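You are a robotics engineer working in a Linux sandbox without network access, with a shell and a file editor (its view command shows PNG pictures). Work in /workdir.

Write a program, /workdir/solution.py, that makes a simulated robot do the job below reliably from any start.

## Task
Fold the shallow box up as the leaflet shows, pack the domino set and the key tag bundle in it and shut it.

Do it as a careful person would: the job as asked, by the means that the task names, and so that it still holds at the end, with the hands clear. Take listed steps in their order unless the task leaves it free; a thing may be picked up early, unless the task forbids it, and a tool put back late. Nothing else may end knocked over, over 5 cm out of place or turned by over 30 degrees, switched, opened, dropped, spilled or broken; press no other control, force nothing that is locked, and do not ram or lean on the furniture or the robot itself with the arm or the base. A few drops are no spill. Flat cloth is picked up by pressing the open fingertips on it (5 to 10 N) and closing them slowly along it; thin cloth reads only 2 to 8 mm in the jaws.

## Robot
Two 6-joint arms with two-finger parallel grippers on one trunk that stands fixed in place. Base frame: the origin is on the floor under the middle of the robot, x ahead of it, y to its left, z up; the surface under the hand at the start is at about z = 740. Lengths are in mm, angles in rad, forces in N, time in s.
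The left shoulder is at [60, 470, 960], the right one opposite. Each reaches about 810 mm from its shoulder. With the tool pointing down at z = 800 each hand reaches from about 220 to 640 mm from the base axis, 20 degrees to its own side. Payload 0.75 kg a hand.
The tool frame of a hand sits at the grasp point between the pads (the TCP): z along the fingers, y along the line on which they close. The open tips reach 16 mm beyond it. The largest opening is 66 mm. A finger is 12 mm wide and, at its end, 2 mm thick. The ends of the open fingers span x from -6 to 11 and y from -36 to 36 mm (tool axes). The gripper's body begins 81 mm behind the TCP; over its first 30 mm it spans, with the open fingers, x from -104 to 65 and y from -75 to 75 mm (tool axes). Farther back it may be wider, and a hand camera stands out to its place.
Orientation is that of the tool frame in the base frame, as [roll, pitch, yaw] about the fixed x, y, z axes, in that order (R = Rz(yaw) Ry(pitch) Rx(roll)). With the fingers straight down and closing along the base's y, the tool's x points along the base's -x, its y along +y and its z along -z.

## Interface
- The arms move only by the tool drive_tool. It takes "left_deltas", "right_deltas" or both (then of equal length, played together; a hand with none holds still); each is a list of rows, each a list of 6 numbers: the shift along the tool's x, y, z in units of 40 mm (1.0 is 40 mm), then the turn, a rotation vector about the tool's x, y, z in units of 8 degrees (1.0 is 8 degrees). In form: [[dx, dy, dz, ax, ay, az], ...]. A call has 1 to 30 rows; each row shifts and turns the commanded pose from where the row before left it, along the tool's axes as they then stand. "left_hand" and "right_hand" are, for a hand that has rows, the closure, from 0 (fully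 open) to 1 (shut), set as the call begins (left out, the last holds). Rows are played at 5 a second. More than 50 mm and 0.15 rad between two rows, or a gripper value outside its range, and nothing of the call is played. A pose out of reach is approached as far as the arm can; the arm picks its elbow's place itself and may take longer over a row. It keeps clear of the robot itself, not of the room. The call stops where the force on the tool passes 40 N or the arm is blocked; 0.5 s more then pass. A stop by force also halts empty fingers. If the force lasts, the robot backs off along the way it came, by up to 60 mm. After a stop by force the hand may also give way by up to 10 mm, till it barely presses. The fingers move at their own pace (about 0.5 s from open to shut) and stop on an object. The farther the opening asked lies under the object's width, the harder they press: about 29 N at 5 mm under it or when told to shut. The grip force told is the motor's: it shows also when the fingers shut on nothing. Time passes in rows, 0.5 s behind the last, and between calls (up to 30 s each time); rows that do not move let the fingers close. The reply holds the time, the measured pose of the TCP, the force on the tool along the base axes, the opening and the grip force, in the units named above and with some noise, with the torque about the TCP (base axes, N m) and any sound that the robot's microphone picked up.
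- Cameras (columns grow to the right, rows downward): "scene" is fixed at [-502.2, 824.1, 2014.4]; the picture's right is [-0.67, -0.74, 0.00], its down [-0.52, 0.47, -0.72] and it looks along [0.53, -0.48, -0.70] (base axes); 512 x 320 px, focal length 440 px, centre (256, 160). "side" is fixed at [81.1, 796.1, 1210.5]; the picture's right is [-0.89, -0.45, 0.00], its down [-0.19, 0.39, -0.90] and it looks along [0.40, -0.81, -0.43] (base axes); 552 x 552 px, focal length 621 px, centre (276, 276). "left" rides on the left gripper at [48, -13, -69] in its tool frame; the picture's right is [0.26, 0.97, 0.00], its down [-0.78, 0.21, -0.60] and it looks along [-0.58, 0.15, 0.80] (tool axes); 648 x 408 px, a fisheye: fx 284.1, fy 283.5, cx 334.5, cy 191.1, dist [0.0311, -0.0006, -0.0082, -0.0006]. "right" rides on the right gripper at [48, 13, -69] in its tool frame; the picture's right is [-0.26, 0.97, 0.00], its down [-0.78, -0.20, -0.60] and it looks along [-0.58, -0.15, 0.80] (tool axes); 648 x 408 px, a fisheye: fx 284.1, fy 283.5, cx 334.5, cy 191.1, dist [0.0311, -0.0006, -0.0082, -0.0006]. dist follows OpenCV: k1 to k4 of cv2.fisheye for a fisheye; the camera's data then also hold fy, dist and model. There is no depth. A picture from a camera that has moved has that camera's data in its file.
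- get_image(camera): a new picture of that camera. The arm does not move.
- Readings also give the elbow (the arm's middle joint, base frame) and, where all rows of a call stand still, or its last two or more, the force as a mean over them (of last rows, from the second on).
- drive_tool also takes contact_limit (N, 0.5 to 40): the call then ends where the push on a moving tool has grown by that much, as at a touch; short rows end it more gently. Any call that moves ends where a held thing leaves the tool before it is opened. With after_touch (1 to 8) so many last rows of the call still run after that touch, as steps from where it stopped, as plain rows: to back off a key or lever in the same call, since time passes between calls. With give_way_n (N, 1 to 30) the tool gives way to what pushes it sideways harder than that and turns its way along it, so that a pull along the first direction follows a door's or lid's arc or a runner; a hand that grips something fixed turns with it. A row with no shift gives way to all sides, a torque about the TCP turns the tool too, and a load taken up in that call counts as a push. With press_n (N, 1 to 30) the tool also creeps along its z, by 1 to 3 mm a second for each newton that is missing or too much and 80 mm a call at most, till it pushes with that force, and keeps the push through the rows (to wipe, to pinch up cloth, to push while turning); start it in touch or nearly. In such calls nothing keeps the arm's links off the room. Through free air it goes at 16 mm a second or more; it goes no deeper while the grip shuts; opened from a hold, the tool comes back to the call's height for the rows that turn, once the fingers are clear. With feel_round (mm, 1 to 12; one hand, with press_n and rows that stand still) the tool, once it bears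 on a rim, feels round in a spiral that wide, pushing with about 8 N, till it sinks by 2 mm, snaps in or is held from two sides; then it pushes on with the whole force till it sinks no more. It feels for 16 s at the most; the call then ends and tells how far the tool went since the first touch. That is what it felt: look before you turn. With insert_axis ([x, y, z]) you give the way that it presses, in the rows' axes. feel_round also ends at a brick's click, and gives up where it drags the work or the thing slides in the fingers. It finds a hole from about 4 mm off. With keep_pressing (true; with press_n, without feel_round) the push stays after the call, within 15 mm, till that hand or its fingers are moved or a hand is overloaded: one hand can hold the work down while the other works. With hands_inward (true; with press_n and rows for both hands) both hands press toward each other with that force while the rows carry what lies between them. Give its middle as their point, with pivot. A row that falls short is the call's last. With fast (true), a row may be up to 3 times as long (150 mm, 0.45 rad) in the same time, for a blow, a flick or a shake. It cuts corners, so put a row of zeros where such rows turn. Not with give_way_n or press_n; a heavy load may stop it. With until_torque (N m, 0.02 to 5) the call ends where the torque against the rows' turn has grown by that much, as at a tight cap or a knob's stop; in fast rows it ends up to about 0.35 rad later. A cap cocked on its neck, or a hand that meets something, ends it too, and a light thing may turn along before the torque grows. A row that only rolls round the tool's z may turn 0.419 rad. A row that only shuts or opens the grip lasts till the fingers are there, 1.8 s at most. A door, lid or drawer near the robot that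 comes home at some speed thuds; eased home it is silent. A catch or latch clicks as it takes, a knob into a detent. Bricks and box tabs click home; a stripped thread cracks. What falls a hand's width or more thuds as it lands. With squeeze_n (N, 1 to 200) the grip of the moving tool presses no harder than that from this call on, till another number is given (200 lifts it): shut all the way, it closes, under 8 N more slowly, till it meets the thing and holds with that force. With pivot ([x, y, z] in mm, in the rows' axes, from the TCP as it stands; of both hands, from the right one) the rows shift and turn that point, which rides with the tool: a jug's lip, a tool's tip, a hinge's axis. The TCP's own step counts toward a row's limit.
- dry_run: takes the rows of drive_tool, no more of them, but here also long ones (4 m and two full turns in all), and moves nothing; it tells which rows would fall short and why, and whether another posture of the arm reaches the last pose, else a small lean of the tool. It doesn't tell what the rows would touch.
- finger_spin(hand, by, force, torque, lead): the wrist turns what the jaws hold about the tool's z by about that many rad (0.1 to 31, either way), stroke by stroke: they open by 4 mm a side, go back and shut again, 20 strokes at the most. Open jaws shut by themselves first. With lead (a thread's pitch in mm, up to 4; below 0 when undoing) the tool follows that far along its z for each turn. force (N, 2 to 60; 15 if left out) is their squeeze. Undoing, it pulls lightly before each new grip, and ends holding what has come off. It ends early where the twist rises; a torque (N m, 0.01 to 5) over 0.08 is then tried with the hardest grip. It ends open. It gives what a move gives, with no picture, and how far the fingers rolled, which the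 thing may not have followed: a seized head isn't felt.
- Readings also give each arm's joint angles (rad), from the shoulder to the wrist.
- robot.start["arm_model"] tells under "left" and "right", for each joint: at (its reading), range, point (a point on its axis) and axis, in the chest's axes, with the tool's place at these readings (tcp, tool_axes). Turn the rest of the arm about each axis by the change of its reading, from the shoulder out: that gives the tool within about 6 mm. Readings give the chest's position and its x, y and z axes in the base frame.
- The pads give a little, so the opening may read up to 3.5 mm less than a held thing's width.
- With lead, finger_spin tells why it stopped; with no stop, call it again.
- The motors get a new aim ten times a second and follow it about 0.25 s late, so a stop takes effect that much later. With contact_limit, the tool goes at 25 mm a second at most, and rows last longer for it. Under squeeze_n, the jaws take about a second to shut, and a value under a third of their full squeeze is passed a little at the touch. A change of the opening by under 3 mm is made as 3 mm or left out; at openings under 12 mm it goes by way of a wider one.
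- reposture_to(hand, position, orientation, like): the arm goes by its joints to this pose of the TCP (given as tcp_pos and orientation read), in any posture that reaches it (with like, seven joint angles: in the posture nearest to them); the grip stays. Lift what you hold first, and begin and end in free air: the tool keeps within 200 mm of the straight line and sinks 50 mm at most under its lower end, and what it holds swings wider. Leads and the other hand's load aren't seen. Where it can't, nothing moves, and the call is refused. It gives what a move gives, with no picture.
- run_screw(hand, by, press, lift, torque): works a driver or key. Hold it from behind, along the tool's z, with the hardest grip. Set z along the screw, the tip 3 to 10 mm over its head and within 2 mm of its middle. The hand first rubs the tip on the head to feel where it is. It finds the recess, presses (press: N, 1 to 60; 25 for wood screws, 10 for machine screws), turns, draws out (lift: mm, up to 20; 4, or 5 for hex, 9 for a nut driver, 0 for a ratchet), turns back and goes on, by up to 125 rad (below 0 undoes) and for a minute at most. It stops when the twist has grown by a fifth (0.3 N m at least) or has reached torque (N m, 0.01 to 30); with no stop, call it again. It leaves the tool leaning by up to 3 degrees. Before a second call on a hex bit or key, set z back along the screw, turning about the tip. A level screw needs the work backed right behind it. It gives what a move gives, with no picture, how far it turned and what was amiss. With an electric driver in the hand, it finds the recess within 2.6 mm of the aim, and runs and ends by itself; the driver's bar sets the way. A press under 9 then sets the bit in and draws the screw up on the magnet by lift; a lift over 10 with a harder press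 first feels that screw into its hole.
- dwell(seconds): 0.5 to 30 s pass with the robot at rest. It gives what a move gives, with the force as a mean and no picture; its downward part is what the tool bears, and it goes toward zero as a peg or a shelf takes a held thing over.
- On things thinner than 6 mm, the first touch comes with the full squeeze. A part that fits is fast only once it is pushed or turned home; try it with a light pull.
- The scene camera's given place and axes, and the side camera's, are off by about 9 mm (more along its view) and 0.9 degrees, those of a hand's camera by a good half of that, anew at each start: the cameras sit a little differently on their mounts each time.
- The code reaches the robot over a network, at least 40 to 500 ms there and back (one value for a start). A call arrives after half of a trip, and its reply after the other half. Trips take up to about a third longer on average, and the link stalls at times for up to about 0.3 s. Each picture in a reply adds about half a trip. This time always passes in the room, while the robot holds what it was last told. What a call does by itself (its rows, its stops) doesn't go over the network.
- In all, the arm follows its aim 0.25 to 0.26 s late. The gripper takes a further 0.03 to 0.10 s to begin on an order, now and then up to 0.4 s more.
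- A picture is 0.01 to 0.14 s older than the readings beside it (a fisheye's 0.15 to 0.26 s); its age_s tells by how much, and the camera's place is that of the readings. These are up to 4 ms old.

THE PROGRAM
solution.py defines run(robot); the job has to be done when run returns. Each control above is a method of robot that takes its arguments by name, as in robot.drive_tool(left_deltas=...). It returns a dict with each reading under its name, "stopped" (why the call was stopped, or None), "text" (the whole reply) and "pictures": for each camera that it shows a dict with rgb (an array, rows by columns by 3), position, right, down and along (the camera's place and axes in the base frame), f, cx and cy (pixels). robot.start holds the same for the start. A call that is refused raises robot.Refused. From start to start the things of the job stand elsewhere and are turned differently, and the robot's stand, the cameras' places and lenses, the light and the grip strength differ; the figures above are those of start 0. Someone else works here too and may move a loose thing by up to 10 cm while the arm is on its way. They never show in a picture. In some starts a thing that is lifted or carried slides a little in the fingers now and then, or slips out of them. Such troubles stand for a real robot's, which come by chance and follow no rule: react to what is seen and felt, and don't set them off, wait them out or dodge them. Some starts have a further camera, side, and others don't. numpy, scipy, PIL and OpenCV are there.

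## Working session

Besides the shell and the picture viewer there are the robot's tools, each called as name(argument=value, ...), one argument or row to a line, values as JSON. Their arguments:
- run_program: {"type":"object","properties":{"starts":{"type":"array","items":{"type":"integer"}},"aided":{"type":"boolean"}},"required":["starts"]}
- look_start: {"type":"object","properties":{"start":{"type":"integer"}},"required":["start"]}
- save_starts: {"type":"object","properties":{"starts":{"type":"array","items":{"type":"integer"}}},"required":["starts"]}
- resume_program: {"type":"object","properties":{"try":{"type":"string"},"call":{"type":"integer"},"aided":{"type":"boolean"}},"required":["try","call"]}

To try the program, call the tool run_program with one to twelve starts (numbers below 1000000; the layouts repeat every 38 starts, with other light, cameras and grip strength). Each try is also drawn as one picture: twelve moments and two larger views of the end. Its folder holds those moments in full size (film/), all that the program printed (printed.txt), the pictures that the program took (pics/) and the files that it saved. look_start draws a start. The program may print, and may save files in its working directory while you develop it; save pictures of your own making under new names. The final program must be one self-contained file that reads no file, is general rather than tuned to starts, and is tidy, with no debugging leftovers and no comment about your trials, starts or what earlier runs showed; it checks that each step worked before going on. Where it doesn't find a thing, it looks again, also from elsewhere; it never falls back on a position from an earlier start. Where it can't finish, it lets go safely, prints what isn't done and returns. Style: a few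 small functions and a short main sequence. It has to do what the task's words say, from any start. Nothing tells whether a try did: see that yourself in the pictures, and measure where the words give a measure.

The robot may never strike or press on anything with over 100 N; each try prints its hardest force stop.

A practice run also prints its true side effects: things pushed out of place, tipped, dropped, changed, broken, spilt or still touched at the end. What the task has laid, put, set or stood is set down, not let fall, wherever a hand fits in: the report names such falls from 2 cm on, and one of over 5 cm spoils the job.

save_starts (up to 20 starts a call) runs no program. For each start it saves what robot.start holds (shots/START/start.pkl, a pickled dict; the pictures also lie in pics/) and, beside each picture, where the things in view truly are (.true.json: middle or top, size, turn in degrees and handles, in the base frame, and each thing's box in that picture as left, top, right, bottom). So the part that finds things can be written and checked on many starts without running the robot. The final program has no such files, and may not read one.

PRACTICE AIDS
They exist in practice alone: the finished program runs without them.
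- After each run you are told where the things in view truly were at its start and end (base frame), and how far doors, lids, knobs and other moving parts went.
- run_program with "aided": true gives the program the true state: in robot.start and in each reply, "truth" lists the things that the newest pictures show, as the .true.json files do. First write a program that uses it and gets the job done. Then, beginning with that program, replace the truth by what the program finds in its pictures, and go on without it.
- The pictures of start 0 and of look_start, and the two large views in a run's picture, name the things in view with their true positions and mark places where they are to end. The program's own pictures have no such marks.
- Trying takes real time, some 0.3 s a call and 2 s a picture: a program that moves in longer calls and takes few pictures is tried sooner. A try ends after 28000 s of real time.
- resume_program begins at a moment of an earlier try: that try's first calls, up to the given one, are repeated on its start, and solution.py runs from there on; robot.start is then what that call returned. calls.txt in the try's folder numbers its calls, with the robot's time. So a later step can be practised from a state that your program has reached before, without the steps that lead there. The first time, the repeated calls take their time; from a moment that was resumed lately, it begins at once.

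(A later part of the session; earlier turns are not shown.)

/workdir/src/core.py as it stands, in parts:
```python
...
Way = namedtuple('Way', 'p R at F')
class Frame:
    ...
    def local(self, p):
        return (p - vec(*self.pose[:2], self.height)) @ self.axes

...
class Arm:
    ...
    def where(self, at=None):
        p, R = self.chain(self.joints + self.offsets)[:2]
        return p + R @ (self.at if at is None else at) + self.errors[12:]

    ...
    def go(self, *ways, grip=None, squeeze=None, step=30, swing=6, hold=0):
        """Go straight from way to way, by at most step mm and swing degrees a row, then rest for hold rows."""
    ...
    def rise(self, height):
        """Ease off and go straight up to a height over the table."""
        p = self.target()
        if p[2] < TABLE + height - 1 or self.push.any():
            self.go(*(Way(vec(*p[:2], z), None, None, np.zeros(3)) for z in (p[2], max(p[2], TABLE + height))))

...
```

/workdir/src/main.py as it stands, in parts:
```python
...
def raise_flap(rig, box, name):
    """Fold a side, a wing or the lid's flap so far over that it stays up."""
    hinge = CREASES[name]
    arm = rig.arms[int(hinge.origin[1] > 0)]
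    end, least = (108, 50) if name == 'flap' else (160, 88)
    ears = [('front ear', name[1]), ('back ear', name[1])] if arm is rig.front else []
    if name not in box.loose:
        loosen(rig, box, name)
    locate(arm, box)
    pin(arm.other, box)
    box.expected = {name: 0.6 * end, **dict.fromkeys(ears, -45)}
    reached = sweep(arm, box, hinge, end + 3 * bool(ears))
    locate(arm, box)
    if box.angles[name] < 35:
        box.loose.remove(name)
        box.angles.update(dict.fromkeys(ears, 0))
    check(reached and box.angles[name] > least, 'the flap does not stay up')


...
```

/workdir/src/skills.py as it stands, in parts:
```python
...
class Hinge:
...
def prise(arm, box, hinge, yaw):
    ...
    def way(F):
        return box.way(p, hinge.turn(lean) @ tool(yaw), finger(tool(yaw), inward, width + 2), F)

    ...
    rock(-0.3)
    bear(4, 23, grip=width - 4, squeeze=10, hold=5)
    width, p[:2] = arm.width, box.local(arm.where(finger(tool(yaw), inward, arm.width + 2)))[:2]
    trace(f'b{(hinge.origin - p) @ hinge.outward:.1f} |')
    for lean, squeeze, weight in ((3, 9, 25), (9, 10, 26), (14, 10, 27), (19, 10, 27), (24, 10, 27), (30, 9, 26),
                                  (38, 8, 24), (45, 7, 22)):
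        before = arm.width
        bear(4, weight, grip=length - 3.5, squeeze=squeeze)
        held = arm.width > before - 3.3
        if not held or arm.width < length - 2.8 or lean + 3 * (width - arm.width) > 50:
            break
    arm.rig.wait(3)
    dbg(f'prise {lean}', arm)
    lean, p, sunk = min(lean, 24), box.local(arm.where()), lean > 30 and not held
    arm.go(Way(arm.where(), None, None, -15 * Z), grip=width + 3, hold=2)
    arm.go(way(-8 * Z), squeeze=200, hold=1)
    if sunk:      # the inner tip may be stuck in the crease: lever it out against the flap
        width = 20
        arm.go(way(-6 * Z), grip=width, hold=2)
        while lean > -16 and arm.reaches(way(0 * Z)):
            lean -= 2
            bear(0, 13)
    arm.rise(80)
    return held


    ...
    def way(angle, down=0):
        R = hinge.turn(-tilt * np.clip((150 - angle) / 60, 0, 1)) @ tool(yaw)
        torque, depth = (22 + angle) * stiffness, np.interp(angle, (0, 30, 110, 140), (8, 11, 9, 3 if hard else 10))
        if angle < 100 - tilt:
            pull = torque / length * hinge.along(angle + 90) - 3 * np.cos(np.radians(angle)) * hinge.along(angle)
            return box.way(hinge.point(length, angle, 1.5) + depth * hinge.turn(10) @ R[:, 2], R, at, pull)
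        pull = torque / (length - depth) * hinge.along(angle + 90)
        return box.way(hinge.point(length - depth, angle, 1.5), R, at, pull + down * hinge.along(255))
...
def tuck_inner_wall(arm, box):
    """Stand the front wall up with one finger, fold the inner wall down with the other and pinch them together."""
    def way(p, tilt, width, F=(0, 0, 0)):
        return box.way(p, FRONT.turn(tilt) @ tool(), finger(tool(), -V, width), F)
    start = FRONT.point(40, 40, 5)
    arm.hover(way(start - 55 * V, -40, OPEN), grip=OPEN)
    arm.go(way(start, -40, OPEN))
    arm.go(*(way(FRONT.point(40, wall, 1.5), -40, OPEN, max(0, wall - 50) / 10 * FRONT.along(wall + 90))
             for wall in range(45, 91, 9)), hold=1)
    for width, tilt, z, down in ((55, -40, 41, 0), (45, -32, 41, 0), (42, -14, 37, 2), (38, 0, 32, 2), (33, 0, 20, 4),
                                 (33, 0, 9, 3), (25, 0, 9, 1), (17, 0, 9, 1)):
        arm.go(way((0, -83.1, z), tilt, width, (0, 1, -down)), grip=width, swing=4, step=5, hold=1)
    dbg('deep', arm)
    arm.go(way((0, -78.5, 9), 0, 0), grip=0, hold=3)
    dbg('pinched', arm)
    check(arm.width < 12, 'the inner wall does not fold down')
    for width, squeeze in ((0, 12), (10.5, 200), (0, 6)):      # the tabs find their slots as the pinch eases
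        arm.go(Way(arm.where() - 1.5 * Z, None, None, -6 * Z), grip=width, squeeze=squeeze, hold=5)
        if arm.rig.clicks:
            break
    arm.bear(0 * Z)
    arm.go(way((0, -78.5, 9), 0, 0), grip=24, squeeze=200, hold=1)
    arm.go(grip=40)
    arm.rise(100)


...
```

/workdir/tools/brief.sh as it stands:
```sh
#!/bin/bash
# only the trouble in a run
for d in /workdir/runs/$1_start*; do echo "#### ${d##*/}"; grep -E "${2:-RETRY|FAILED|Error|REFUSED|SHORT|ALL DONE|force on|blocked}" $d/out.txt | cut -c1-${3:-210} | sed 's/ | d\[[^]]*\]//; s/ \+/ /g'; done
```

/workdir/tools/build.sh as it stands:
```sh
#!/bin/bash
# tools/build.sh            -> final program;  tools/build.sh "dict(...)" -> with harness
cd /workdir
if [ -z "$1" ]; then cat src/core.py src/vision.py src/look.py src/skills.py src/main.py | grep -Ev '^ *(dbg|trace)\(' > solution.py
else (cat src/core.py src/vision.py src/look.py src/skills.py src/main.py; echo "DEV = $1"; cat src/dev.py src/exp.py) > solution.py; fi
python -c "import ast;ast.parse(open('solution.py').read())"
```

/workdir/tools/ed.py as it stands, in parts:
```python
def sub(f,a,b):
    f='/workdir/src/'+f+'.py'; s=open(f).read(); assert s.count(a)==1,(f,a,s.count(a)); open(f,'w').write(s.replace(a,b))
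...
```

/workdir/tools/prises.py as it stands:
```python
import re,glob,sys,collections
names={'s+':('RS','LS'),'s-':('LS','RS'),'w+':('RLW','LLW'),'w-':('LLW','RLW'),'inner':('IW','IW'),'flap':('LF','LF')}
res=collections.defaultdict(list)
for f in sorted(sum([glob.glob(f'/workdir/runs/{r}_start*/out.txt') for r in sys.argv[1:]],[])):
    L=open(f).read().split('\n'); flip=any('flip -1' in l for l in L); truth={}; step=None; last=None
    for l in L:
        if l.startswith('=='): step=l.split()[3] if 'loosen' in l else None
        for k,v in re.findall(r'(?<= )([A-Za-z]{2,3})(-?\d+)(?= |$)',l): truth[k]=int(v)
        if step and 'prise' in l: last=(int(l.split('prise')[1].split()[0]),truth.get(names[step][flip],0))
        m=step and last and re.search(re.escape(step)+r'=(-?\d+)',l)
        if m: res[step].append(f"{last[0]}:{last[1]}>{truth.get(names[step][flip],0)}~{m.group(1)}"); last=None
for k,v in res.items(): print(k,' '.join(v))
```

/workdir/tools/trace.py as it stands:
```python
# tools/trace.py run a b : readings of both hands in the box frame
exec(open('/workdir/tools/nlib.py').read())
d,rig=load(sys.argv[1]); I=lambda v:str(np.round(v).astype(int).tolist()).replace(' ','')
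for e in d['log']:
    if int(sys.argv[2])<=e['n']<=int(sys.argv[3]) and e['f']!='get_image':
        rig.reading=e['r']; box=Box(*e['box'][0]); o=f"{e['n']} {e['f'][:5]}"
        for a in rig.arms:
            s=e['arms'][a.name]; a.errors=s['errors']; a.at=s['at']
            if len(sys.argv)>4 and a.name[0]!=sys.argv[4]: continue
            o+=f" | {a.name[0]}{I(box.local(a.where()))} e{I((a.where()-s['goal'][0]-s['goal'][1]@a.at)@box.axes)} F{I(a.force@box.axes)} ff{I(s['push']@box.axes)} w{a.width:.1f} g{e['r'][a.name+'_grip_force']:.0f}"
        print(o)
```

```bash
cd /workdir; cat runs/098_start19/out.txt
```

```text
== 9 roll_front 1108
1112 at [409.9 -95.5 -2.4] | d[-1.6 -0.2 -0.1] LBE-43 LFE90 LS89 RBE-45 RFE89 RS92
1119 wall up r[-4,-56,87] e[-4,5,3] F[-1,-2,1] w26  FW90 IW34 WT8
1126 rolled r[-5,-63,42] e[-5,4,-4] F[-1,-1,5] w26  FW87 IW40 WT90
1131 at [410.8 -94.8 -2.5] front=51 top=61 inner=17 | d[-0.7 0.5 -0.3] FW51 IW25 WT52
== 10 lock_front 1131
1148 deep r[0,-80,10] e[0,3,1] F[2,1,0] w20  FW89 IW81 WT84
1150 pinched r[0,-77,11] e[0,2,2] F[0,1,0] w8  IW110 WT70
1153 heard: click, click
1158 tucked  IW99 WT80
1165 pressed r[-1,-76,51] e[-1,1,0] F[1,0,21] w0  IW89 WT90
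1171 at [411.7 -95.4 -2.3] front=91 top=86 inner=90 | d[-0.7 -1.1 -0] 
real 177
```

```bash
cd /workdir; tools/build.sh "dict(tries=8)"; rm -rf src_098; cp -r src src_098
```

```text
(no output)
```

run_program(
  starts=[14,19,23,25],
  aided=true,
)

```text
start 14: the program ran to its end; ended at 1952 s after 1373 calls; force stops 0; side effects: none; picture: runs/099_start14/film.png
truly, at the start (base frame, mm): shallow box middle [438.0, -26.0, 741.0], turned -21.0 degrees; domino set middle [394.0, -369.0, 753.0], turned -66.0 degrees; shallow box inside top [439.0, -24.0, 743.0], turned -21.0 degrees; key tag bundle middle [452.0, 333.0, 752.0], turned -66.0 degrees; shallow box left back ear middle [383.0, 110.0, 741.0], turned to 0.0 degrees (shut 90.0, open 0.0); shallow box left side middle [344.0, 11.0, 741.0], turned to -0.0 degrees (shut 90.0, open 0.0); shallow box inner wall middle [379.0, -178.0, 741.0], turned to 0.0 degrees (shut 90.0, open 0.0); shallow box wall top middle [389.0, -152.0, 741.0], turned to -0.0 degrees (shut 90.0, open 0.0); shallow box left front ear middle [305.0, -89.0, 741.0], turned to -0.0 degrees (shut 90.0, open 0.0); shallow box back wall middle [477.0, 74.0, 741.0], turned to -0.0 degrees (shut 90.0, open 0.0); shallow box front wall middle [399.0, -125.0, 741.0], turned to -0.0 degrees (shut 90.0, open 0.0); shallow box left lid wing middle [431.0, 204.0, 741.0], turned to 0.0 degrees (shut 90.0, open 0.0); shallow box lid middle [515.0, 168.0, 741.0], turned to 0.0 degrees (shut 90.0, open 0.0); shallow box right front ear middle [494.0, -163.0, 741.0], turned to -0.0 degrees (shut 90.0, open 0.0); shallow box right back ear middle [572.0, 36.0, 741.0], turned to 0.0 degrees (shut 90.0, open 0.0); shallow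 box right side middle [533.0, -63.0, 741.0], turned to -0.0 degrees (shut 90.0, open 0.0)
truly, at the end (base frame, mm): shallow box middle [415.0, -18.0, 741.0], turned 0.0 degrees; domino set middle [415.0, -42.0, 756.0], turned 1.0 degrees; shallow box inside top [415.0, -16.0, 743.0], turned 0.0 degrees; key tag bundle middle [416.0, 16.0, 755.0], turned 1.0 degrees; shallow box wall top middle [416.0, -96.0, 792.0], turned to 87.7 degrees (shut 90.0, open 0.0); shallow box front wall middle [416.0, -100.0, 767.0], turned to 89.4 degrees (shut 90.0, open 0.0); shallow box inner wall middle [416.0, -92.0, 767.0], turned to 91.5 degrees (shut 90.0, open 0.0); shallow box lid flap middle [416.0, -88.0, 766.0], turned to 85.7 degrees (shut 90.0, open 0.0); shallow box left back ear middle [366.0, 59.0, 767.0], turned to 92.0 degrees (shut 90.0, open 0.0); shallow box back wall middle [415.0, 65.0, 767.0], turned to 87.8 degrees (shut 90.0, open 0.0); shallow box right back ear middle [463.0, 60.0, 767.0], turned to 91.7 degrees (shut 90.0, open 0.0); shallow box left side middle [339.0, -18.0, 767.0], turned to 89.8 degrees (shut 90.0, open 0.0); shallow box left lid wing middle [346.0, -14.0, 770.0], turned to 98.9 degrees (shut 90.0, open 0.0)
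truly, parts that move: shallow box left back ear turns from 90 (shut) to 0 (open) degrees: 0 at the start, -76.6 to 172 on the way, 92 at the end; shallow box left side turns from 90 (shut) to 0 (open) degrees: -0 at the start, -0 to 160.3 on the way, 89.8 at the end; shallow box inner wall turns from 90 (shut) to 0 (open) degrees: 0 at the start, 0 to 110.1 on the way, 91.5 at the end; shallow box wall top turns from 90 (shut) to 0 (open) degrees: -0 at the start, -0 to 97.6 on the way, 87.7 at the end; shallow box left front ear turns from 90 (shut) to 0 (open) degrees: -0 at the start, -76.7 to 147.8 on the way, 89.6 at the end; shallow box back wall turns from 90 (shut) to 0 (open) degrees: -0 at the start, -0.1 to 90.9 on the way, 87.8 at the end; shallow box front wall turns from 90 (shut) to 0 (open) degrees: -0 at the start, -0.1 to 90.6 on the way, 89.4 at the end; shallow box left lid wing turns from 90 (shut) to 0 (open) degrees: 0 at the start, 0 to 165.6 on the way, 98.9 at the end
1372 at [415.1 -22.2 0] back=86 lid=91 | d[0.1 -1.6 0.7] LF86 lid94
ALL DONE
real 2920

start 19: the program ran to its end; ended at 1283 s after 1034 calls; force stops 1, the hardest at 40 N; side effects: none; picture: runs/099_start19/film.png
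truly, at the start (base frame, mm): shallow box middle [397.0, -6.0, 741.0], turned 35.0 degrees; domino set middle [513.0, -436.0, 753.0], turned 157.0 degrees; shallow box inside top [396.0, -4.0, 743.0], turned 35.0 degrees; key tag bundle middle [389.0, 398.0, 752.0], turned 42.0 degrees; shallow box back wall middle [335.0, 81.0, 741.0], turned to -0.0 degrees (shut 90.0, open 0.0); shallow box lid middle [276.0, 164.0, 741.0], turned to -0.0 degrees (shut 90.0, open 0.0); shallow box right back ear middle [418.0, 140.0, 741.0], turned to 0.0 degrees (shut 90.0, open 0.0); shallow box right lid wing middle [349.0, 220.0, 741.0], turned to 0.0 degrees (shut 90.0, open 0.0); shallow box left front ear middle [376.0, -152.0, 741.0], turned to -0.0 degrees (shut 90.0, open 0.0); shallow box left back ear middle [252.0, 22.0, 741.0], turned to 0.0 degrees (shut 90.0, open 0.0); shallow box left side middle [314.0, -65.0, 741.0], turned to -0.0 degrees (shut 90.0, open 0.0); shallow box left lid wing middle [200.0, 114.0, 741.0], turned to 0.0 degrees (shut 90.0, open 0.0); shallow box lid flap middle [220.0, 243.0, 741.0], turned to 0.0 degrees (shut 90.0, open 0.0); shallow box right side middle [480.0, 53.0, 741.0], turned to -0.0 degrees (shut 90.0, open 0.0); shallow box front wall middle [458.0, -93.0, 741.0], turned to -0.0 degrees (shut 90.0, open 0.0); shallow box wall top middle [475.0, -116.0, 741.0], turned to -0.0 degrees (shut 90.0, open 0.0)
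truly, at the end (base frame, mm): shallow box middle [415.0, -16.0, 741.0], turned 2.0 degrees; domino set middle [414.0, -40.0, 756.0], turned -178.0 degrees; shallow box inside top [415.0, -15.0, 743.0], turned 2.0 degrees; key tag bundle middle [411.0, 17.0, 755.0], turned 3.0 degrees; shallow box wall top middle [417.0, -95.0, 792.0], turned to 88.3 degrees (shut 90.0, open 0.0); shallow box front wall middle [418.0, -98.0, 767.0], turned to 89.4 degrees (shut 90.0, open 0.0); shallow box inner wall middle [417.0, -91.0, 767.0], turned to 90.9 degrees (shut 90.0, open 0.0); shallow box lid flap middle [417.0, -87.0, 770.0], turned to 87.2 degrees (shut 90.0, open 0.0); shallow box left back ear middle [364.0, 59.0, 767.0], turned to 91.9 degrees (shut 90.0, open 0.0); shallow box back wall middle [413.0, 66.0, 767.0], turned to 87.7 degrees (shut 90.0, open 0.0); shallow box right back ear middle [461.0, 62.0, 767.0], turned to 91.6 degrees (shut 90.0, open 0.0); shallow box left side middle [338.0, -19.0, 767.0], turned to 89.7 degrees (shut 90.0, open 0.0); shallow box left lid wing middle [346.0, -15.0, 772.0], turned to 98.9 degrees (shut 90.0, open 0.0)
truly, parts that move: shallow box back wall turns from 90 (shut) to 0 (open) degrees: -0 at the start, -0.2 to 90.9 on the way, 87.7 at the end; shallow box lid turns from 90 (shut) to 0 (open) degrees: -0 at the start, -0.3 to 92.5 on the way, 92.5 at the end; shallow box right back ear turns from 90 (shut) to 0 (open) degrees: 0 at the start, -78.2 to 172 on the way, 91.6 at the end; shallow box right lid wing turns from 90 (shut) to 0 (open) degrees: 0 at the start, 0 to 169.8 on the way, 100.9 at the end; shallow box left front ear turns from 90 (shut) to 0 (open) degrees: -0 at the start, -74.6 to 151.4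 on the way, 89.6 at the end; shallow box left back ear turns from 90 (shut) to 0 (open) degrees: 0 at the start, -74.5 to 172 on the way, 91.9 at the end; shallow box left side turns from 90 (shut) to 0 (open) degrees: -0 at the start, -0 to 159.6 on the way, 89.7 at the end; shallow box left lid wing turns from 90 (shut) to 0 (open) degrees: 0 at the start, 0 to 165.7 on the way, 98.9 at the end
1033 at [414.8 -20 1.4] back=85 lid=92 | d[0.1 -1 -0.5] LF87 lid92
ALL DONE
real 1816

start 23: the program ran to its end; ended at 1332 s after 993 calls; force stops 1, the hardest at 40 N; side effects: none; picture: runs/099_start23/film.png
truly, at the start (base frame, mm): shallow box middle [399.0, -88.0, 741.0], turned -22.0 degrees; domino set middle [379.0, -402.0, 753.0], turned -98.0 degrees; shallow box inside top [400.0, -87.0, 743.0], turned -22.0 degrees; key tag bundle middle [550.0, 273.0, 752.0], turned 62.0 degrees; shallow box left back ear middle [345.0, 48.0, 741.0], turned to 0.0 degrees (shut 90.0, open 0.0); shallow box left lid wing middle [394.0, 142.0, 741.0], turned to 0.0 degrees (shut 90.0, open 0.0); shallow box back wall middle [439.0, 11.0, 741.0], turned to -0.0 degrees (shut 90.0, open 0.0); shallow box lid middle [477.0, 105.0, 741.0], turned to 0.0 degrees (shut 90.0, open 0.0); shallow box inner wall middle [338.0, -240.0, 741.0], turned to 0.0 degrees (shut 90.0, open 0.0); shallow box wall top middle [349.0, -214.0, 741.0], turned to -0.0 degrees (shut 90.0, open 0.0); shallow box front wall middle [359.0, -187.0, 741.0], turned to -0.0 degrees (shut 90.0, open 0.0); shallow box left side middle [305.0, -50.0, 741.0], turned to -0.0 degrees (shut 90.0, open 0.0); shallow box right front ear middle [453.0, -226.0, 741.0], turned to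 -0.0 degrees (shut 90.0, open 0.0); shallow box left front ear middle [265.0, -150.0, 741.0], turned to -0.0 degrees (shut 90.0, open 0.0); shallow box lid flap middle [514.0, 194.0, 741.0], turned to 0.0 degrees (shut 90.0, open 0.0); shallow box right lid wing middle [563.0, 73.0, 741.0], turned to 0.0 degrees (shut 90.0, open 0.0)
truly, at the end (base frame, mm): shallow box middle [416.0, -17.0, 741.0], turned -1.0 degrees; domino set middle [414.0, -41.0, 756.0], turned 179.0 degrees; shallow box inside top [416.0, -15.0, 743.0], turned -1.0 degrees; key tag bundle middle [418.0, 19.0, 755.0], turned 0.0 degrees; shallow box wall top middle [415.0, -95.0, 792.0], turned to 86.5 degrees (shut 90.0, open 0.0); shallow box front wall middle [415.0, -98.0, 767.0], turned to 89.4 degrees (shut 90.0, open 0.0); shallow box inner wall middle [415.0, -91.0, 767.0], turned to 92.6 degrees (shut 90.0, open 0.0); shallow box lid flap middle [415.0, -87.0, 766.0], turned to 86.2 degrees (shut 90.0, open 0.0); shallow box left back ear middle [369.0, 62.0, 767.0], turned to 91.2 degrees (shut 90.0, open 0.0); shallow box back wall middle [418.0, 66.0, 767.0], turned to 88.1 degrees (shut 90.0, open 0.0); shallow box right back ear middle [466.0, 60.0, 767.0], turned to 91.2 degrees (shut 90.0, open 0.0); shallow box left side middle [340.0, -15.0, 767.0], turned to 89.8 degrees (shut 90.0, open 0.0)
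truly, parts that move: shallow box left back ear turns from 90 (shut) to 0 (open) degrees: 0 at the start, -77.6 to 172 on the way, 91.2 at the end; shallow box left lid wing turns from 90 (shut) to 0 (open) degrees: 0 at the start, 0 to 168.3 on the way, 100.2 at the end; shallow box back wall turns from 90 (shut) to 0 (open) degrees: -0 at the start, -0.1 to 90.9 on the way, 88.1 at the end; shallow box lid turns from 90 (shut) to 0 (open) degrees: 0 at the start, -0.2 to 93.7 on the way, 93.7 at the end; shallow box inner wall turns from 90 (shut) to 0 (open) degrees: 0 at the start, -0.5 to 109.5 on the way, 92.6 at the end; shallow box wall top turns from 90 (shut) to 0 (open) degrees: -0 at the start, -0 to 97.4 on the way, 86.5 at the end; shallow box front wall turns from 90 (shut) to 0 (open) degrees: -0 at the start, -0.1 to 90.6 on the way, 89.4 at the end; shallow box left side turns from 90 (shut) to 0 (open) degrees: -0 at the start, -0 to 160.6 on the way, 89.8 at the end
992 at [416.3 -21 -0.9] back=85 lid=93 | d[-0.1 -1 0.1] LF86 lid94
ALL DONE
real 1817

start 25: the program ran to its end; ended at 1235 s after 879 calls; force stops 0; side effects: none; picture: runs/099_start25/film.png
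truly, at the start (base frame, mm): shallow box middle [457.0, -78.0, 741.0], turned 11.0 degrees; domino set middle [470.0, -413.0, 753.0], turned -141.0 degrees; shallow box inside top [457.0, -77.0, 743.0], turned 11.0 degrees; key tag bundle middle [454.0, 333.0, 752.0], turned 153.0 degrees; shallow box left front ear middle [378.0, -203.0, 741.0], turned to -0.0 degrees (shut 90.0, open 0.0); shallow box left side middle [357.0, -98.0, 741.0], turned to -0.0 degrees (shut 90.0, open 0.0); shallow box wall top middle [482.0, -211.0, 741.0], turned to -0.0 degrees (shut 90.0, open 0.0); shallow box front wall middle [477.0, -183.0, 741.0], turned to -0.0 degrees (shut 90.0, open 0.0); shallow box inner wall middle [488.0, -239.0, 741.0], turned to 0.0 degrees (shut 90.0, open 0.0); shallow box left lid wing middle [327.0, 112.0, 741.0], turned to 0.0 degrees (shut 90.0, open 0.0); shallow box left back ear middle [337.0, 7.0, 741.0], turned to 0.0 degrees (shut 90.0, open 0.0); shallow box lid middle [418.0, 126.0, 741.0], turned to 0.0 degrees (shut 90.0, open 0.0); shallow box back wall middle [437.0, 27.0, 741.0], turned to -0.0 degrees (shut 90.0, open 0.0); shallow box lid flap middle [399.0, 221.0, 741.0], turned to 0.0 degrees (shut 90.0, open 0.0); shallow box right front ear middle [577.0, -165.0, 741.0], turned to -0.0 degrees (shut 90.0, open 0.0); shallow box right side middle [557.0, -59.0, 741.0], turned to -0.0 degrees (shut 90.0, open 0.0)
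truly, at the end (base frame, mm): shallow box middle [404.0, -25.0, 741.0], turned 0.0 degrees; domino set middle [403.0, -51.0, 756.0], turned 180.0 degrees; shallow box inside top [404.0, -24.0, 743.0], turned 0.0 degrees; key tag bundle middle [406.0, 7.0, 755.0], turned -180.0 degrees; shallow box wall top middle [404.0, -104.0, 792.0], turned to 87.9 degrees (shut 90.0, open 0.0); shallow box front wall middle [404.0, -107.0, 767.0], turned to 89.4 degrees (shut 90.0, open 0.0); shallow box inner wall middle [404.0, -100.0, 767.0], turned to 91.3 degrees (shut 90.0, open 0.0); shallow box lid flap middle [404.0, -96.0, 767.0], turned to 86.2 degrees (shut 90.0, open 0.0); shallow box right front ear middle [451.0, -104.0, 767.0], turned to 89.6 degrees (shut 90.0, open 0.0); shallow box left back ear middle [356.0, 52.0, 767.0], turned to 92.2 degrees (shut 90.0, open 0.0); shallow box back wall middle [404.0, 57.0, 767.0], turned to 87.9 degrees (shut 90.0, open 0.0); shallow box right back ear middle [453.0, 52.0, 767.0], turned to 92.5 degrees (shut 90.0, open 0.0); shallow box left side middle [328.0, -25.0, 767.0], turned to 89.9 degrees (shut 90.0, open 0.0); shallow box left lid wing middle [335.0, -21.0, 770.0], turned to 98.7 degrees (shut 90.0, open 0.0); shallow box lid middle [404.0, -18.0, 790.0], turned to 93.6 degrees (shut 90.0, open 0.0)
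truly, parts that move: shallow box left front ear turns from 90 (shut) to 0 (open) degrees: -0 at the start, -76.4 to 148.4 on the way, 89.6 at the end; shallow box left side turns from 90 (shut) to 0 (open) degrees: -0 at the start, -2.5 to 160.2 on the way, 89.9 at the end; shallow box wall top turns from 90 (shut) to 0 (open) degrees: -0 at the start, -0 to 97.7 on the way, 87.9 at the end; shallow box front wall turns from 90 (shut) to 0 (open) degrees: -0 at the start, -0.1 to 90.6 on the way, 89.4 at the end; shallow box inner wall turns from 90 (shut) to 0 (open) degrees: 0 at the start, -0.3 to 110 on the way, 91.3 at the end; shallow box left lid wing turns from 90 (shut) to 0 (open) degrees: 0 at the start, -0.1 to 165.2 on the way, 98.7 at the end; shallow box left back ear turns from 90 (shut) to 0 (open) degrees: 0 at the start, -76.4 to 172 on the way, 92.2 at the end; shallow box lid turns from 90 (shut) to 0 (open) degrees: 0 at the start, -0.4 to 93.6 on the way, 93.6 at the end
878 at [407.9 -24 -0.4] back=85 lid=92 | d[0.2 -0.1 -0.4] LF86
ALL DONE
real 1744
```

```bash
cd /workdir; tools/brief.sh 099 "RETRY|FAILED|Error|REFUSED|SHORT|ALL DONE|force on|blocked|rolled|thud" 110; python tools/prises.py 099
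```

```text
#### 099_start14
229 RETRY the flap slipped off the finger r[-52,-51,137] e[2,2,-3] F[2,1,-1] w66 l[-105,488,250] e[0,0,0] F[0,
271 RETRY the flap slipped off the finger r[-56,-52,137] e[1,1,-3] F[1,2,0] w66 l[-106,487,251] e[1,0,1] F[0,0
388 RETRY the flap slipped off the finger r[-68,-50,143] e[-1,0,3] F[-2,-1,0] w66 l[-120,492,251] e[1,0,1] F[0
425 RETRY the flap slipped off the finger r[-65,-51,143] e[0,0,3] F[-2,0,0] w66 l[-115,493,251] e[1,0,1] F[0,1
481 RETRY the flap slipped off the finger r[-62,-50,144] e[0,0,4] F[-1,0,0] w66 l[-115,497,251] e[1,0,1] F[1,0
521 RETRY the flap slipped off the finger r[-62,-50,137] e[1,0,-3] F[2,2,-1] w66 l[-113,497,251] e[1,0,1] F[0,
619 RETRY the flap slipped off the finger r[-63,-51,143] e[-1,0,3] F[-1,-1,0] w66 l[-96,499,251] e[1,0,1] F[0,
763 rolled r[-9,-61,41] e[-9,6,-5] F[-2,0,4] w26 FW88 IW40 WT94
897 RETRY the flap slipped off the finger r[-106,-320,250] e[0,0,0] F[-1,0,0] w0 l[-52,236,137] e[1,0,-3] F[3,
1002 RETRY the flap slipped off the finger r[-123,-320,250] e[0,1,0] F[0,-1,-1] w0 l[-60,235,137] e[2,0,-3] F[
ALL DONE
#### 099_start19
216 RETRY the flap slipped off the finger r[-50,-53,135] e[1,0,-5] F[2,3,0] w66 l[-131,494,251] e[0,0,1] F[0,1
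487 rolled r[-4,-64,42] e[-4,3,-4] F[-1,-1,4] w26 FW88 IW35 WT94
516 STOP in row 1 (left hand): the force on the tool passed its limit a
517 RETRY stopped in row 1 (left hand): the force on the tool passed its limit at 40 N (the readings are from 
659 RETRY the flap slipped off the finger r[-110,-321,250] e[0,0,0] F[1,0,1] w0 l[-63,234,137] e[1,0,-3] F[1,-
ALL DONE
#### 099_start23
109 RETRY the key tag bundle has slipped out of the hand r[34,-320,249] e[0,0,-1] F[1,0,-1] w66 l[-157,497,90]
283 RETRY the flap slipped off the finger r[-63,-52,144] e[-1,0,4] F[-2,-2,-1] w66 l[-104,489,251] e[0,0,1] F[
448 rolled r[-7,-61,41] e[-7,5,-4] F[-2,1,4] w26 FW88 IW42 LS90 WT94
476 STOP in row 2 (right hand): the force on the tool passed its limit 
477 RETRY stopped in row 2 (right hand): the force on the tool passed its limit at 40 N (the readings are from
826 RETRY the domino set is not between the fingers r[-29,-394,11] e[-2,-1,-1] F[0,0,1] w0 l[-107,412,248] e[1
ALL DONE
#### 099_start25
416 rolled r[-4,-63,43] e[-4,3,-2] F[-1,-1,5] w26 FW88 IW40 WT94
ALL DONE
s+ 30:11>11~11 3:18>12~12 38:58>30~28 38:16>8~8 38:52>26~26 45:51>26~24 45:48>24~24
s- 3:0>0~-1 3:6>0~-1 3:7>0~2 24:6>6~6 38:50>25~27 38:41>19~21 38:42>19~23 45:56>28~25
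inner 3:6>0~1 38:36>16~15 38:35>14~17 3:6>0~1 45:44>20~22 45:43>20~21
w+ 38:15>8~9 38:54>28~27 45:51>26~30 45:51>25~26 45:53>27~26
w- 24:6>6~10 38:48>24~25 24:6>6~8 45:58>30~30 45:51>26~27 38:53>27~25
flap 38:42>20~20 45:49>24~27 45:49>24~26 45:52>26~26
```

```bash
cd /workdir; grep -E " prise |^== [234] |^== 1[123] " runs/099_start14/out.txt | cut -c1-230; head -3 runs/099_start14/out.txt; sed -n '/== 10 /,/== 11/p' runs/099_start19/out.txt | cut -c1-200; sed -n '/== 10 /,/== 11/p' runs/099_start23/out.txt | cut -c1-200
```

```text
== 2 loosen s+ 152
-26 -27 -26 -30 -28 -4 43 9.3/15 9.3/19 28 15 -2 -29 7.0/23 b8.4 | 4.8/17 4.5/20 4.2/20 3.7/22 3.1/23 -5.6/22 220 prise 30 r[62,-57,1] e[-6,1,0] F[7,0,21] w44  RS11
-27 -31 -24 -25 -23 -28 40 7.9/16 8.7/15 27 29 3 -29 5.6/26 b6.4 | 2.3/18 262 prise 3 r[68,-58,3] e[-2,0,1] F[6,0,18] w52  RS18
-28 -28 -29 -24 -27 -27 39 6.5/13 6.5/14 29 25 -28 5.9/26 b8.3 | 5.1/16 4.5/21 4.0/22 3.4/23 2.6/24 0.9/22 -0.5/20 327 prise 38 r[64,-57,2] e[-4,1,1] F[8,1,19] w49  RS58
== 3 loosen s- 335
-26 -27 -31 -31 37 8.2/23 9.0/22 27 4 -30 5.1/19 b4.3 | -3.0/17 379 prise 3 r[-70,-61,3] e[2,0,-3] F[-2,4,18] w46  
-28 -31 -32 -29 37 7.9/24 9.3/22 -5 -33 4.5/24 b4.9 | 0.6/19 416 prise 3 r[-71,-61,2] e[1,-1,-3] F[-5,3,20] w50  LS6
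-28 -25 -29 -30 36 8.7/23 9.8/23 26 -11 -32 5.1/26 b3.7 | 1.2/20 472 prise 3 r[-72,-61,2] e[0,0,-3] F[-4,1,20] w51  LS7
-26 -26 -29 -28 33 10.1/23 10.1/22 -29 8.4/24 b8.7 | 7.9/22 7.6/20 7.0/23 6.5/24 -1.6/20 512 prise 24 r[-64,-64,0] e[4,-3,-4] F[-2,3,19] w45  LS6
-27 -27 -29 -28 22 9.0/21 9.6/23 31 -33 6.8/21 b7.0 | 4.5/22 4.0/21 3.7/23 3.1/23 2.8/25 2.0/24 0.3/23 555 prise 38 r[-69,-62,1] e[1,-2,-2] F[-7,4,24] w50  LS50
== 4 loosen inner 563
-26 -27 -26 -28 -8 36 8.6/23 9.7/22 28 28 14 -32 5.3/23 b4.4 | 1.9/21 610 prise 3 r[-2,-134,3] e[0,0,-3] F[2,-5,21] w49  IW6
-27 -27 -29 -9 15 8.6/20 9.5/21 25 -32 5.3/21 b4.7 | 2.7/20 2.5/20 2.5/23 2.2/24 1.9/24 1.6/26 1.1/24 653 prise 38 r[-4,-130,2] e[-2,4,-1] F[6,-5,23] w48  IW36 WT5
== 11 loosen w+ 810
-24 -25 -26 -24 -24 23 9.7/14 9.7/20 14 -1 -2 -26 7.4/26 b6.2 | 5.7/17 5.5/19 5.2/23 4.9/24 4.3/25 3.8/24 -1.0/19 867 prise 38 l[60,236,0] e[-6,0,-1] F[7,-1,19] w35  RLW15
-28 -26 -24 -25 -22 34 9.1/14 9.1/16 21 15 11 -28 6.3/25 b6.3 | 5.5/19 5.2/20 4.6/22 4.3/25 3.8/25 3.2/24 1.3/20 934 prise 38 l[63,235,3] e[-3,-1,2] F[10,-2,21] w43  RLW54
== 12 loosen w- 942
-22 -26 -25 8 32 8.0/23 8.0/24 15 15 8 -28 4.6/20 b5.4 | 3.2/23 2.9/22 2.7/24 2.4/24 -1.8/22 993 prise 24 l[-64,237,2] e[2,0,-2] F[-3,-6,22] w39  LLW6
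-24 -21 -23 28 7.7/23 7.7/24 21 -1 -27 4.6/24 b6.2 | 2.7/23 2.4/21 2.1/24 1.8/22 1.5/24 1.0/24 0.4/23 1035 prise 38 l[-65,239,3] e[1,1,-1] F[-6,-6,22] w42  LLW48
== 13 loosen flap 1043
-24 -26 -22 1 34 8.9/23 8.9/23 15 13 13 -5 -27 5.5/18 b5.1 | 2.7/21 2.2/23 2.2/24 1.9/24 1.6/24 1.3/25 0.8/24 1077 prise 38 l[-4,279,2] e[-1,-1,-1] F[5,6,25] w41  LF42
cal 17 of 17 miss 0.21 0.39 [437.8 -28.9 -21.7] [0.2 0.2 -0.4 -1.2 1.2 1.8] [-1 -0.5 0.1 3.9 -0.1 1.8]
cal 19 of 17 miss 0.29 0.46 [437.9 -28.6 -21.6] [0.2 0.2 -0.4 -1.2 1.2 1.8] [-1 -0.4 0 3.9 -0.1 1.9]
edge 208.0 flip 1.0
== 10 lock_front 492
509 deep r[-2,-80,9] e[-2,3,0] F[2,3,-2] w20  FW89 IW78 WT86
511 pinched r[-2,-77,10] e[-2,2,1] F[1,3,-5] w8  IW109 WT71
514 heard: click, click
516 STOP in row 1 (left hand): the force on the tool passed its limit a
517 RETRY stopped in row 1 (left hand): the force on the tool passed its limit at 40 N (the readings are from after the stop); the commanded pose is now the measured one r[-3,-75,4] e[-3,3,-5] F[1,0,0
527 at [407.7 -90.9 0] front=92 top=86 inner=90 | d[-1 -0.9 -0.8] 
539 tucked  
546 pressed r[-1,-76,49] e[-1,1,-1] F[1,1,21] w0  IW89 WT90
552 at [409.1 -92.4 0.2] front=91 top=86 inner=90 | d[-0.6 -1.4 -0.7] 
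== 11 loosen w+ 552
== 10 lock_front 453
466 STOP in row 4 (right hand): the held thing left the tool; the comma
472 deep r[-2,-81,5] e[-2,2,-4] F[2,1,-4] w18  FW89 IW92 LFE90 RFE90 WT77
474 pinched r[-1,-77,7] e[-1,2,-2] F[3,5,-3] w8  IW110 WT71
476 STOP in row 2 (right hand): the force on the tool passed its limit 
477 RETRY stopped in row 2 (right hand): the force on the tool passed its limit at 40 N (the readings are from after the stop); the commanded pose is now the measured one r[-2,-78,4] e[-1,-1,-1] F[-2,
487 at [414.5 -97.1 -1.1] front=92 top=86 inner=90 | d[0.1 -1.2 -0.1] IW100 WT79
501 heard: click, click
508 deep r[-3,-79,8] e[-3,4,-1] F[2,2,-1] w17  
510 pinched r[-3,-74,8] e[-3,4,-1] F[4,7,0] w8  WT81
516 tucked  IW98
523 pressed r[0,-76,54] e[0,0,3] F[-1,-1,30] w0  IW91 WT88
529 at [415.4 -95 -0.5] front=93 top=86 inner=90 | d[0 -2 -0.4] 
== 11 loosen w+ 529
```

```bash
cd /workdir; python tools/trace.py 099_start19 505 517 | cut -c1-190; python tools/trace.py 099_start23 463 477 r| cut -c1-190
```

```text
505 drive | r[-1,-82,19] e[-1,1,-1] F[0,0,4] ff[0,1,-4] w32.2 g1 | l[3,64,3] e[-2,3,-1] F[0,1,26] ff[0,0,-21] w0.0 g21
506 drive | r[-2,-81,10] e[-2,2,1] F[-1,-1,5] ff[0,1,-3] w32.4 g1 | l[3,64,3] e[-2,3,-1] F[0,0,26] ff[0,0,-21] w0.0 g20
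507 drive | r[-2,-81,9] e[-2,2,0] F[3,3,-2] ff[0,1,-1] w25.7 g6 | l[3,64,3] e[-2,3,-1] F[-1,2,26] ff[0,0,-21] w0.0 g21
508 drive | r[-2,-80,9] e[-2,3,0] F[2,3,-2] ff[0,1,-1] w20.2 g23 | l[3,64,3] e[-2,3,-1] F[-2,1,26] ff[0,0,-21] w0.0 g21
510 drive | r[-2,-77,10] e[-2,2,1] F[1,3,-5] ff[0,0,0] w8.2 g28 | l[3,64,3] e[-2,3,-1] F[-1,0,25] ff[0,0,-21] w0.0 g22
512 drive | r[-1,-76,10] e[0,0,1] F[-2,-1,11] ff[0,0,-6] w8.6 g13 | l[3,64,3] e[-2,3,-1] F[0,-2,23] ff[0,0,-21] w0.0 g21
513 drive | r[-4,-77,4] e[-2,-1,-4] F[0,1,1] ff[0,0,-6] w10.8 g1 | l[3,64,3] e[-2,3,-1] F[-1,1,25] ff[0,0,-21] w0.0 g21
514 drive | r[-4,-77,3] e[0,1,0] F[0,1,9] ff[0,0,-6] w9.1 g6 | l[3,64,3] e[-2,3,-1] F[0,0,24] ff[0,0,-21] w0.0 g21
515 drive | r[-4,-77,4] e[0,0,1] F[-2,-3,-4] ff[0,0,0] w9.1 g6 | l[3,64,3] e[-2,3,-1] F[-2,3,29] ff[0,0,-21] w0.0 g21
516 drive | r[-3,-75,4] e[-3,3,-5] F[1,0,0] ff[0,0,0] w24.0 g0 | l[3,64,3] e[-2,3,-1] F[-1,1,5] ff[0,0,-21] w0.0 g22
463 drive | r[0,-84,41] e[0,0,0] F[0,-2,-2] ff[0,1,0] w45.3 g1
464 drive | r[0,-82,37] e[0,1,0] F[-1,-2,2] ff[0,1,-2] w42.3 g0
465 drive | r[1,-82,34] e[1,1,2] F[-2,-4,2] ff[0,1,-2] w38.7 g1
466 drive | r[0,-82,21] e[0,1,1] F[-1,-1,1] ff[0,1,-4] w33.0 g1
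467 drive | r[0,-82,21] e[0,1,1] F[0,0,-1] ff[0,1,-4] w33.0 g1
468 drive | r[0,-82,18] e[0,1,-2] F[0,-1,5] ff[0,1,-4] w33.0 g2
469 drive | r[-1,-82,7] e[-1,1,-2] F[0,1,2] ff[0,1,-3] w33.0 g1
470 drive | r[-1,-82,5] e[-1,1,-4] F[1,2,-2] ff[0,1,-1] w25.8 g6
471 drive | r[-2,-81,5] e[-2,2,-4] F[2,1,-4] ff[0,1,-1] w18.3 g8
473 drive | r[-1,-77,7] e[-1,2,-2] F[3,5,-3] ff[0,0,0] w8.1 g28
475 drive | r[-1,-77,6] e[0,0,1] F[-1,-2,14] ff[0,0,-6] w8.7 g15
476 drive | r[-2,-78,4] e[-1,-1,-1] F[-2,-1,6] ff[0,0,-6] w18.3 g0
```

```bash
cd /workdir; for d in runs/08[278]_start* runs/099_*; do echo "${d##*_} $(grep -E 'swept.*LW' -A1 $d/out.txt | grep -E 'swept|w[+-]=' | sed -E 's/^([0-9]+)\/[-0-9]+ .*e\[(.*)\] F.*[RL]LW([0-9]+).*/\1>\3/; s/.*w[+-]=([0-9]+).*[RL]LW([0-9]+).*/~\1=\2;/' | tr '\n' ' ') $(grep -E '^[0-9]+ (60|65) ' $d/out.txt | grep -oE '(LS|RS|[RL]LW)[0-9]+' | tr '\n' ' ')"; done | cut -c1-150
```

```text
start13 166>171 ~102=102; 165>163 ~97=98;  
start15 166>171 ~103=102; 164>165 ~97=98;  
start17 168>172 ~104=103; 169>11 1025 at [416.1 -77.2 1.5] w-=17 | d[0.2 0 -0.6]  163>165 ~97=99;  
start24 166>172 ~104=103; 164>166 ~97=99;  
start33 165>171 ~102=102; 165>165 ~97=99;  
start7 165>167 ~100=100; 161>154 ~97=91;  
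start10 165>171 ~103=102; 164>166 ~97=99;  
start2 166>172 ~103=103; 165>166 ~97=100;  
start29  
start3 166>170 ~102=102; 164>164 ~97=98;  
start4  
start5 168>169 ~102=102; 165>163 ~97=98;  
start6 169>172 ~104=103; 163>166 ~97=99;  
start8 166>170 ~102=102; 166>166 ~97=99;  
start11 165>169 ~102=101; 166>166 ~97=100;  
start14  
start18 167>170 ~102=102; 165>163 ~97=98;  
start19  
start20 165>170 ~103=102; 161>162 ~97=97;  
start21 165>170 ~102=102; 163>164 ~97=98;  
start29 166>172 ~103=103; 164>165 ~97=99;  
start4 166>170 ~103=102; 163>162 ~97=97;  
start14 166>172 ~104=103; 165>166 ~97=99;  
start19 164>170 ~101=101; 166>166 ~97=99;  
start23 165>172 ~104=103; 165>168 ~97=101;  
start25 165>170 ~103=102; 166>165 ~97=99;  
```

```bash
cd /workdir; python - <<'EOF'
exec(open('tools/ed.py').read())
sub('skills', '''        held = arm.width > before - 3.3
        if not held or arm.width < length - 2.8 or lean + 3 * (width - arm.width) > 50:
            break''', '''        held = lean < 5 or arm.width > before - 3.3
        if not held or arm.width < length + (lean - 30) / 10:      # the inner tip has crept up to the crease
            break''')
sub('skills', "    arm.rise(80)\n    return held", "    arm.rise(80)\n    return held and lean > 20")
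sub('skills', '''        arm.go(Way(arm.where() - 1.5 * Z, None, None, -6 * Z), grip=width, squeeze=squeeze, hold=5)
''', '''        room = np.clip(box.local(arm.where())[2] - 6, 0, 1.5)
        arm.go(Way(arm.where() - room * Z, None, None, -6 * Z), grip=width, squeeze=squeeze, hold=5)
''')
sub('skills', '''    arm.go(way((0, -78.5, 9), 0, 0), grip=24, squeeze=200, hold=1)
    arm.go(grip=40)
''', '''    arm.go(grip=24, squeeze=200, hold=1)
    arm.go(way((0, -78.5, 9), 0, 0), grip=40)
''')
sub('main', '''    end, least = (108, 50) if name == 'flap' else (160, 88)
''', '''    end, least = {'flap': (108, 50), ('wing', 1): (152, 88), ('wing', -1): (158, 88)}.get(name, (163, 88))
''')
sub('main', "end + 3 * bool(ears))", "end)")
sub('main', "tries=8", "tries=12")
EOF
tools/build.sh "dict(tries=12)"; grep -n "0.6 \* end" src/main.py; sed -n '/^def prise/,/^def sweep/p' src/skills.py | tail -26
```

```text
160:    box.expected = {name: 0.6 * end, **dict.fromkeys(ears, -45)}
    bear(4, 23, grip=width - 4, squeeze=10, hold=5)
    width, p[:2] = arm.width, box.local(arm.where(finger(tool(yaw), inward, arm.width + 2)))[:2]
    trace(f'b{(hinge.origin - p) @ hinge.outward:.1f} |')
    for lean, squeeze, weight in ((3, 9, 25), (9, 10, 26), (14, 10, 27), (19, 10, 27), (24, 10, 27), (30, 9, 26),
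                                  (38, 8, 24), (45, 7, 22)):
        before = arm.width
        bear(4, weight, grip=length - 3.5, squeeze=squeeze)
        held = lean < 5 or arm.width > before - 3.3
        if not held or arm.width < length + (lean - 30) / 10:      # the inner tip has crept up to the crease
            break
    arm.rig.wait(3)
    dbg(f'prise {lean}', arm)
    lean, p, sunk = min(lean, 24), box.local(arm.where()), lean > 30 and not held
    arm.go(Way(arm.where(), None, None, -15 * Z), grip=width + 3, hold=2)
    arm.go(way(-8 * Z), squeeze=200, hold=1)
    if sunk:      # the inner tip may be stuck in the crease: lever it out against the flap
        width = 20
        arm.go(way(-6 * Z), grip=width, hold=2)
        while lean > -16 and arm.reaches(way(0 * Z)):
            lean -= 2
            bear(0, 13)
    arm.rise(80)
    return held and lean > 20


def sweep(arm, box, hinge, end):
```

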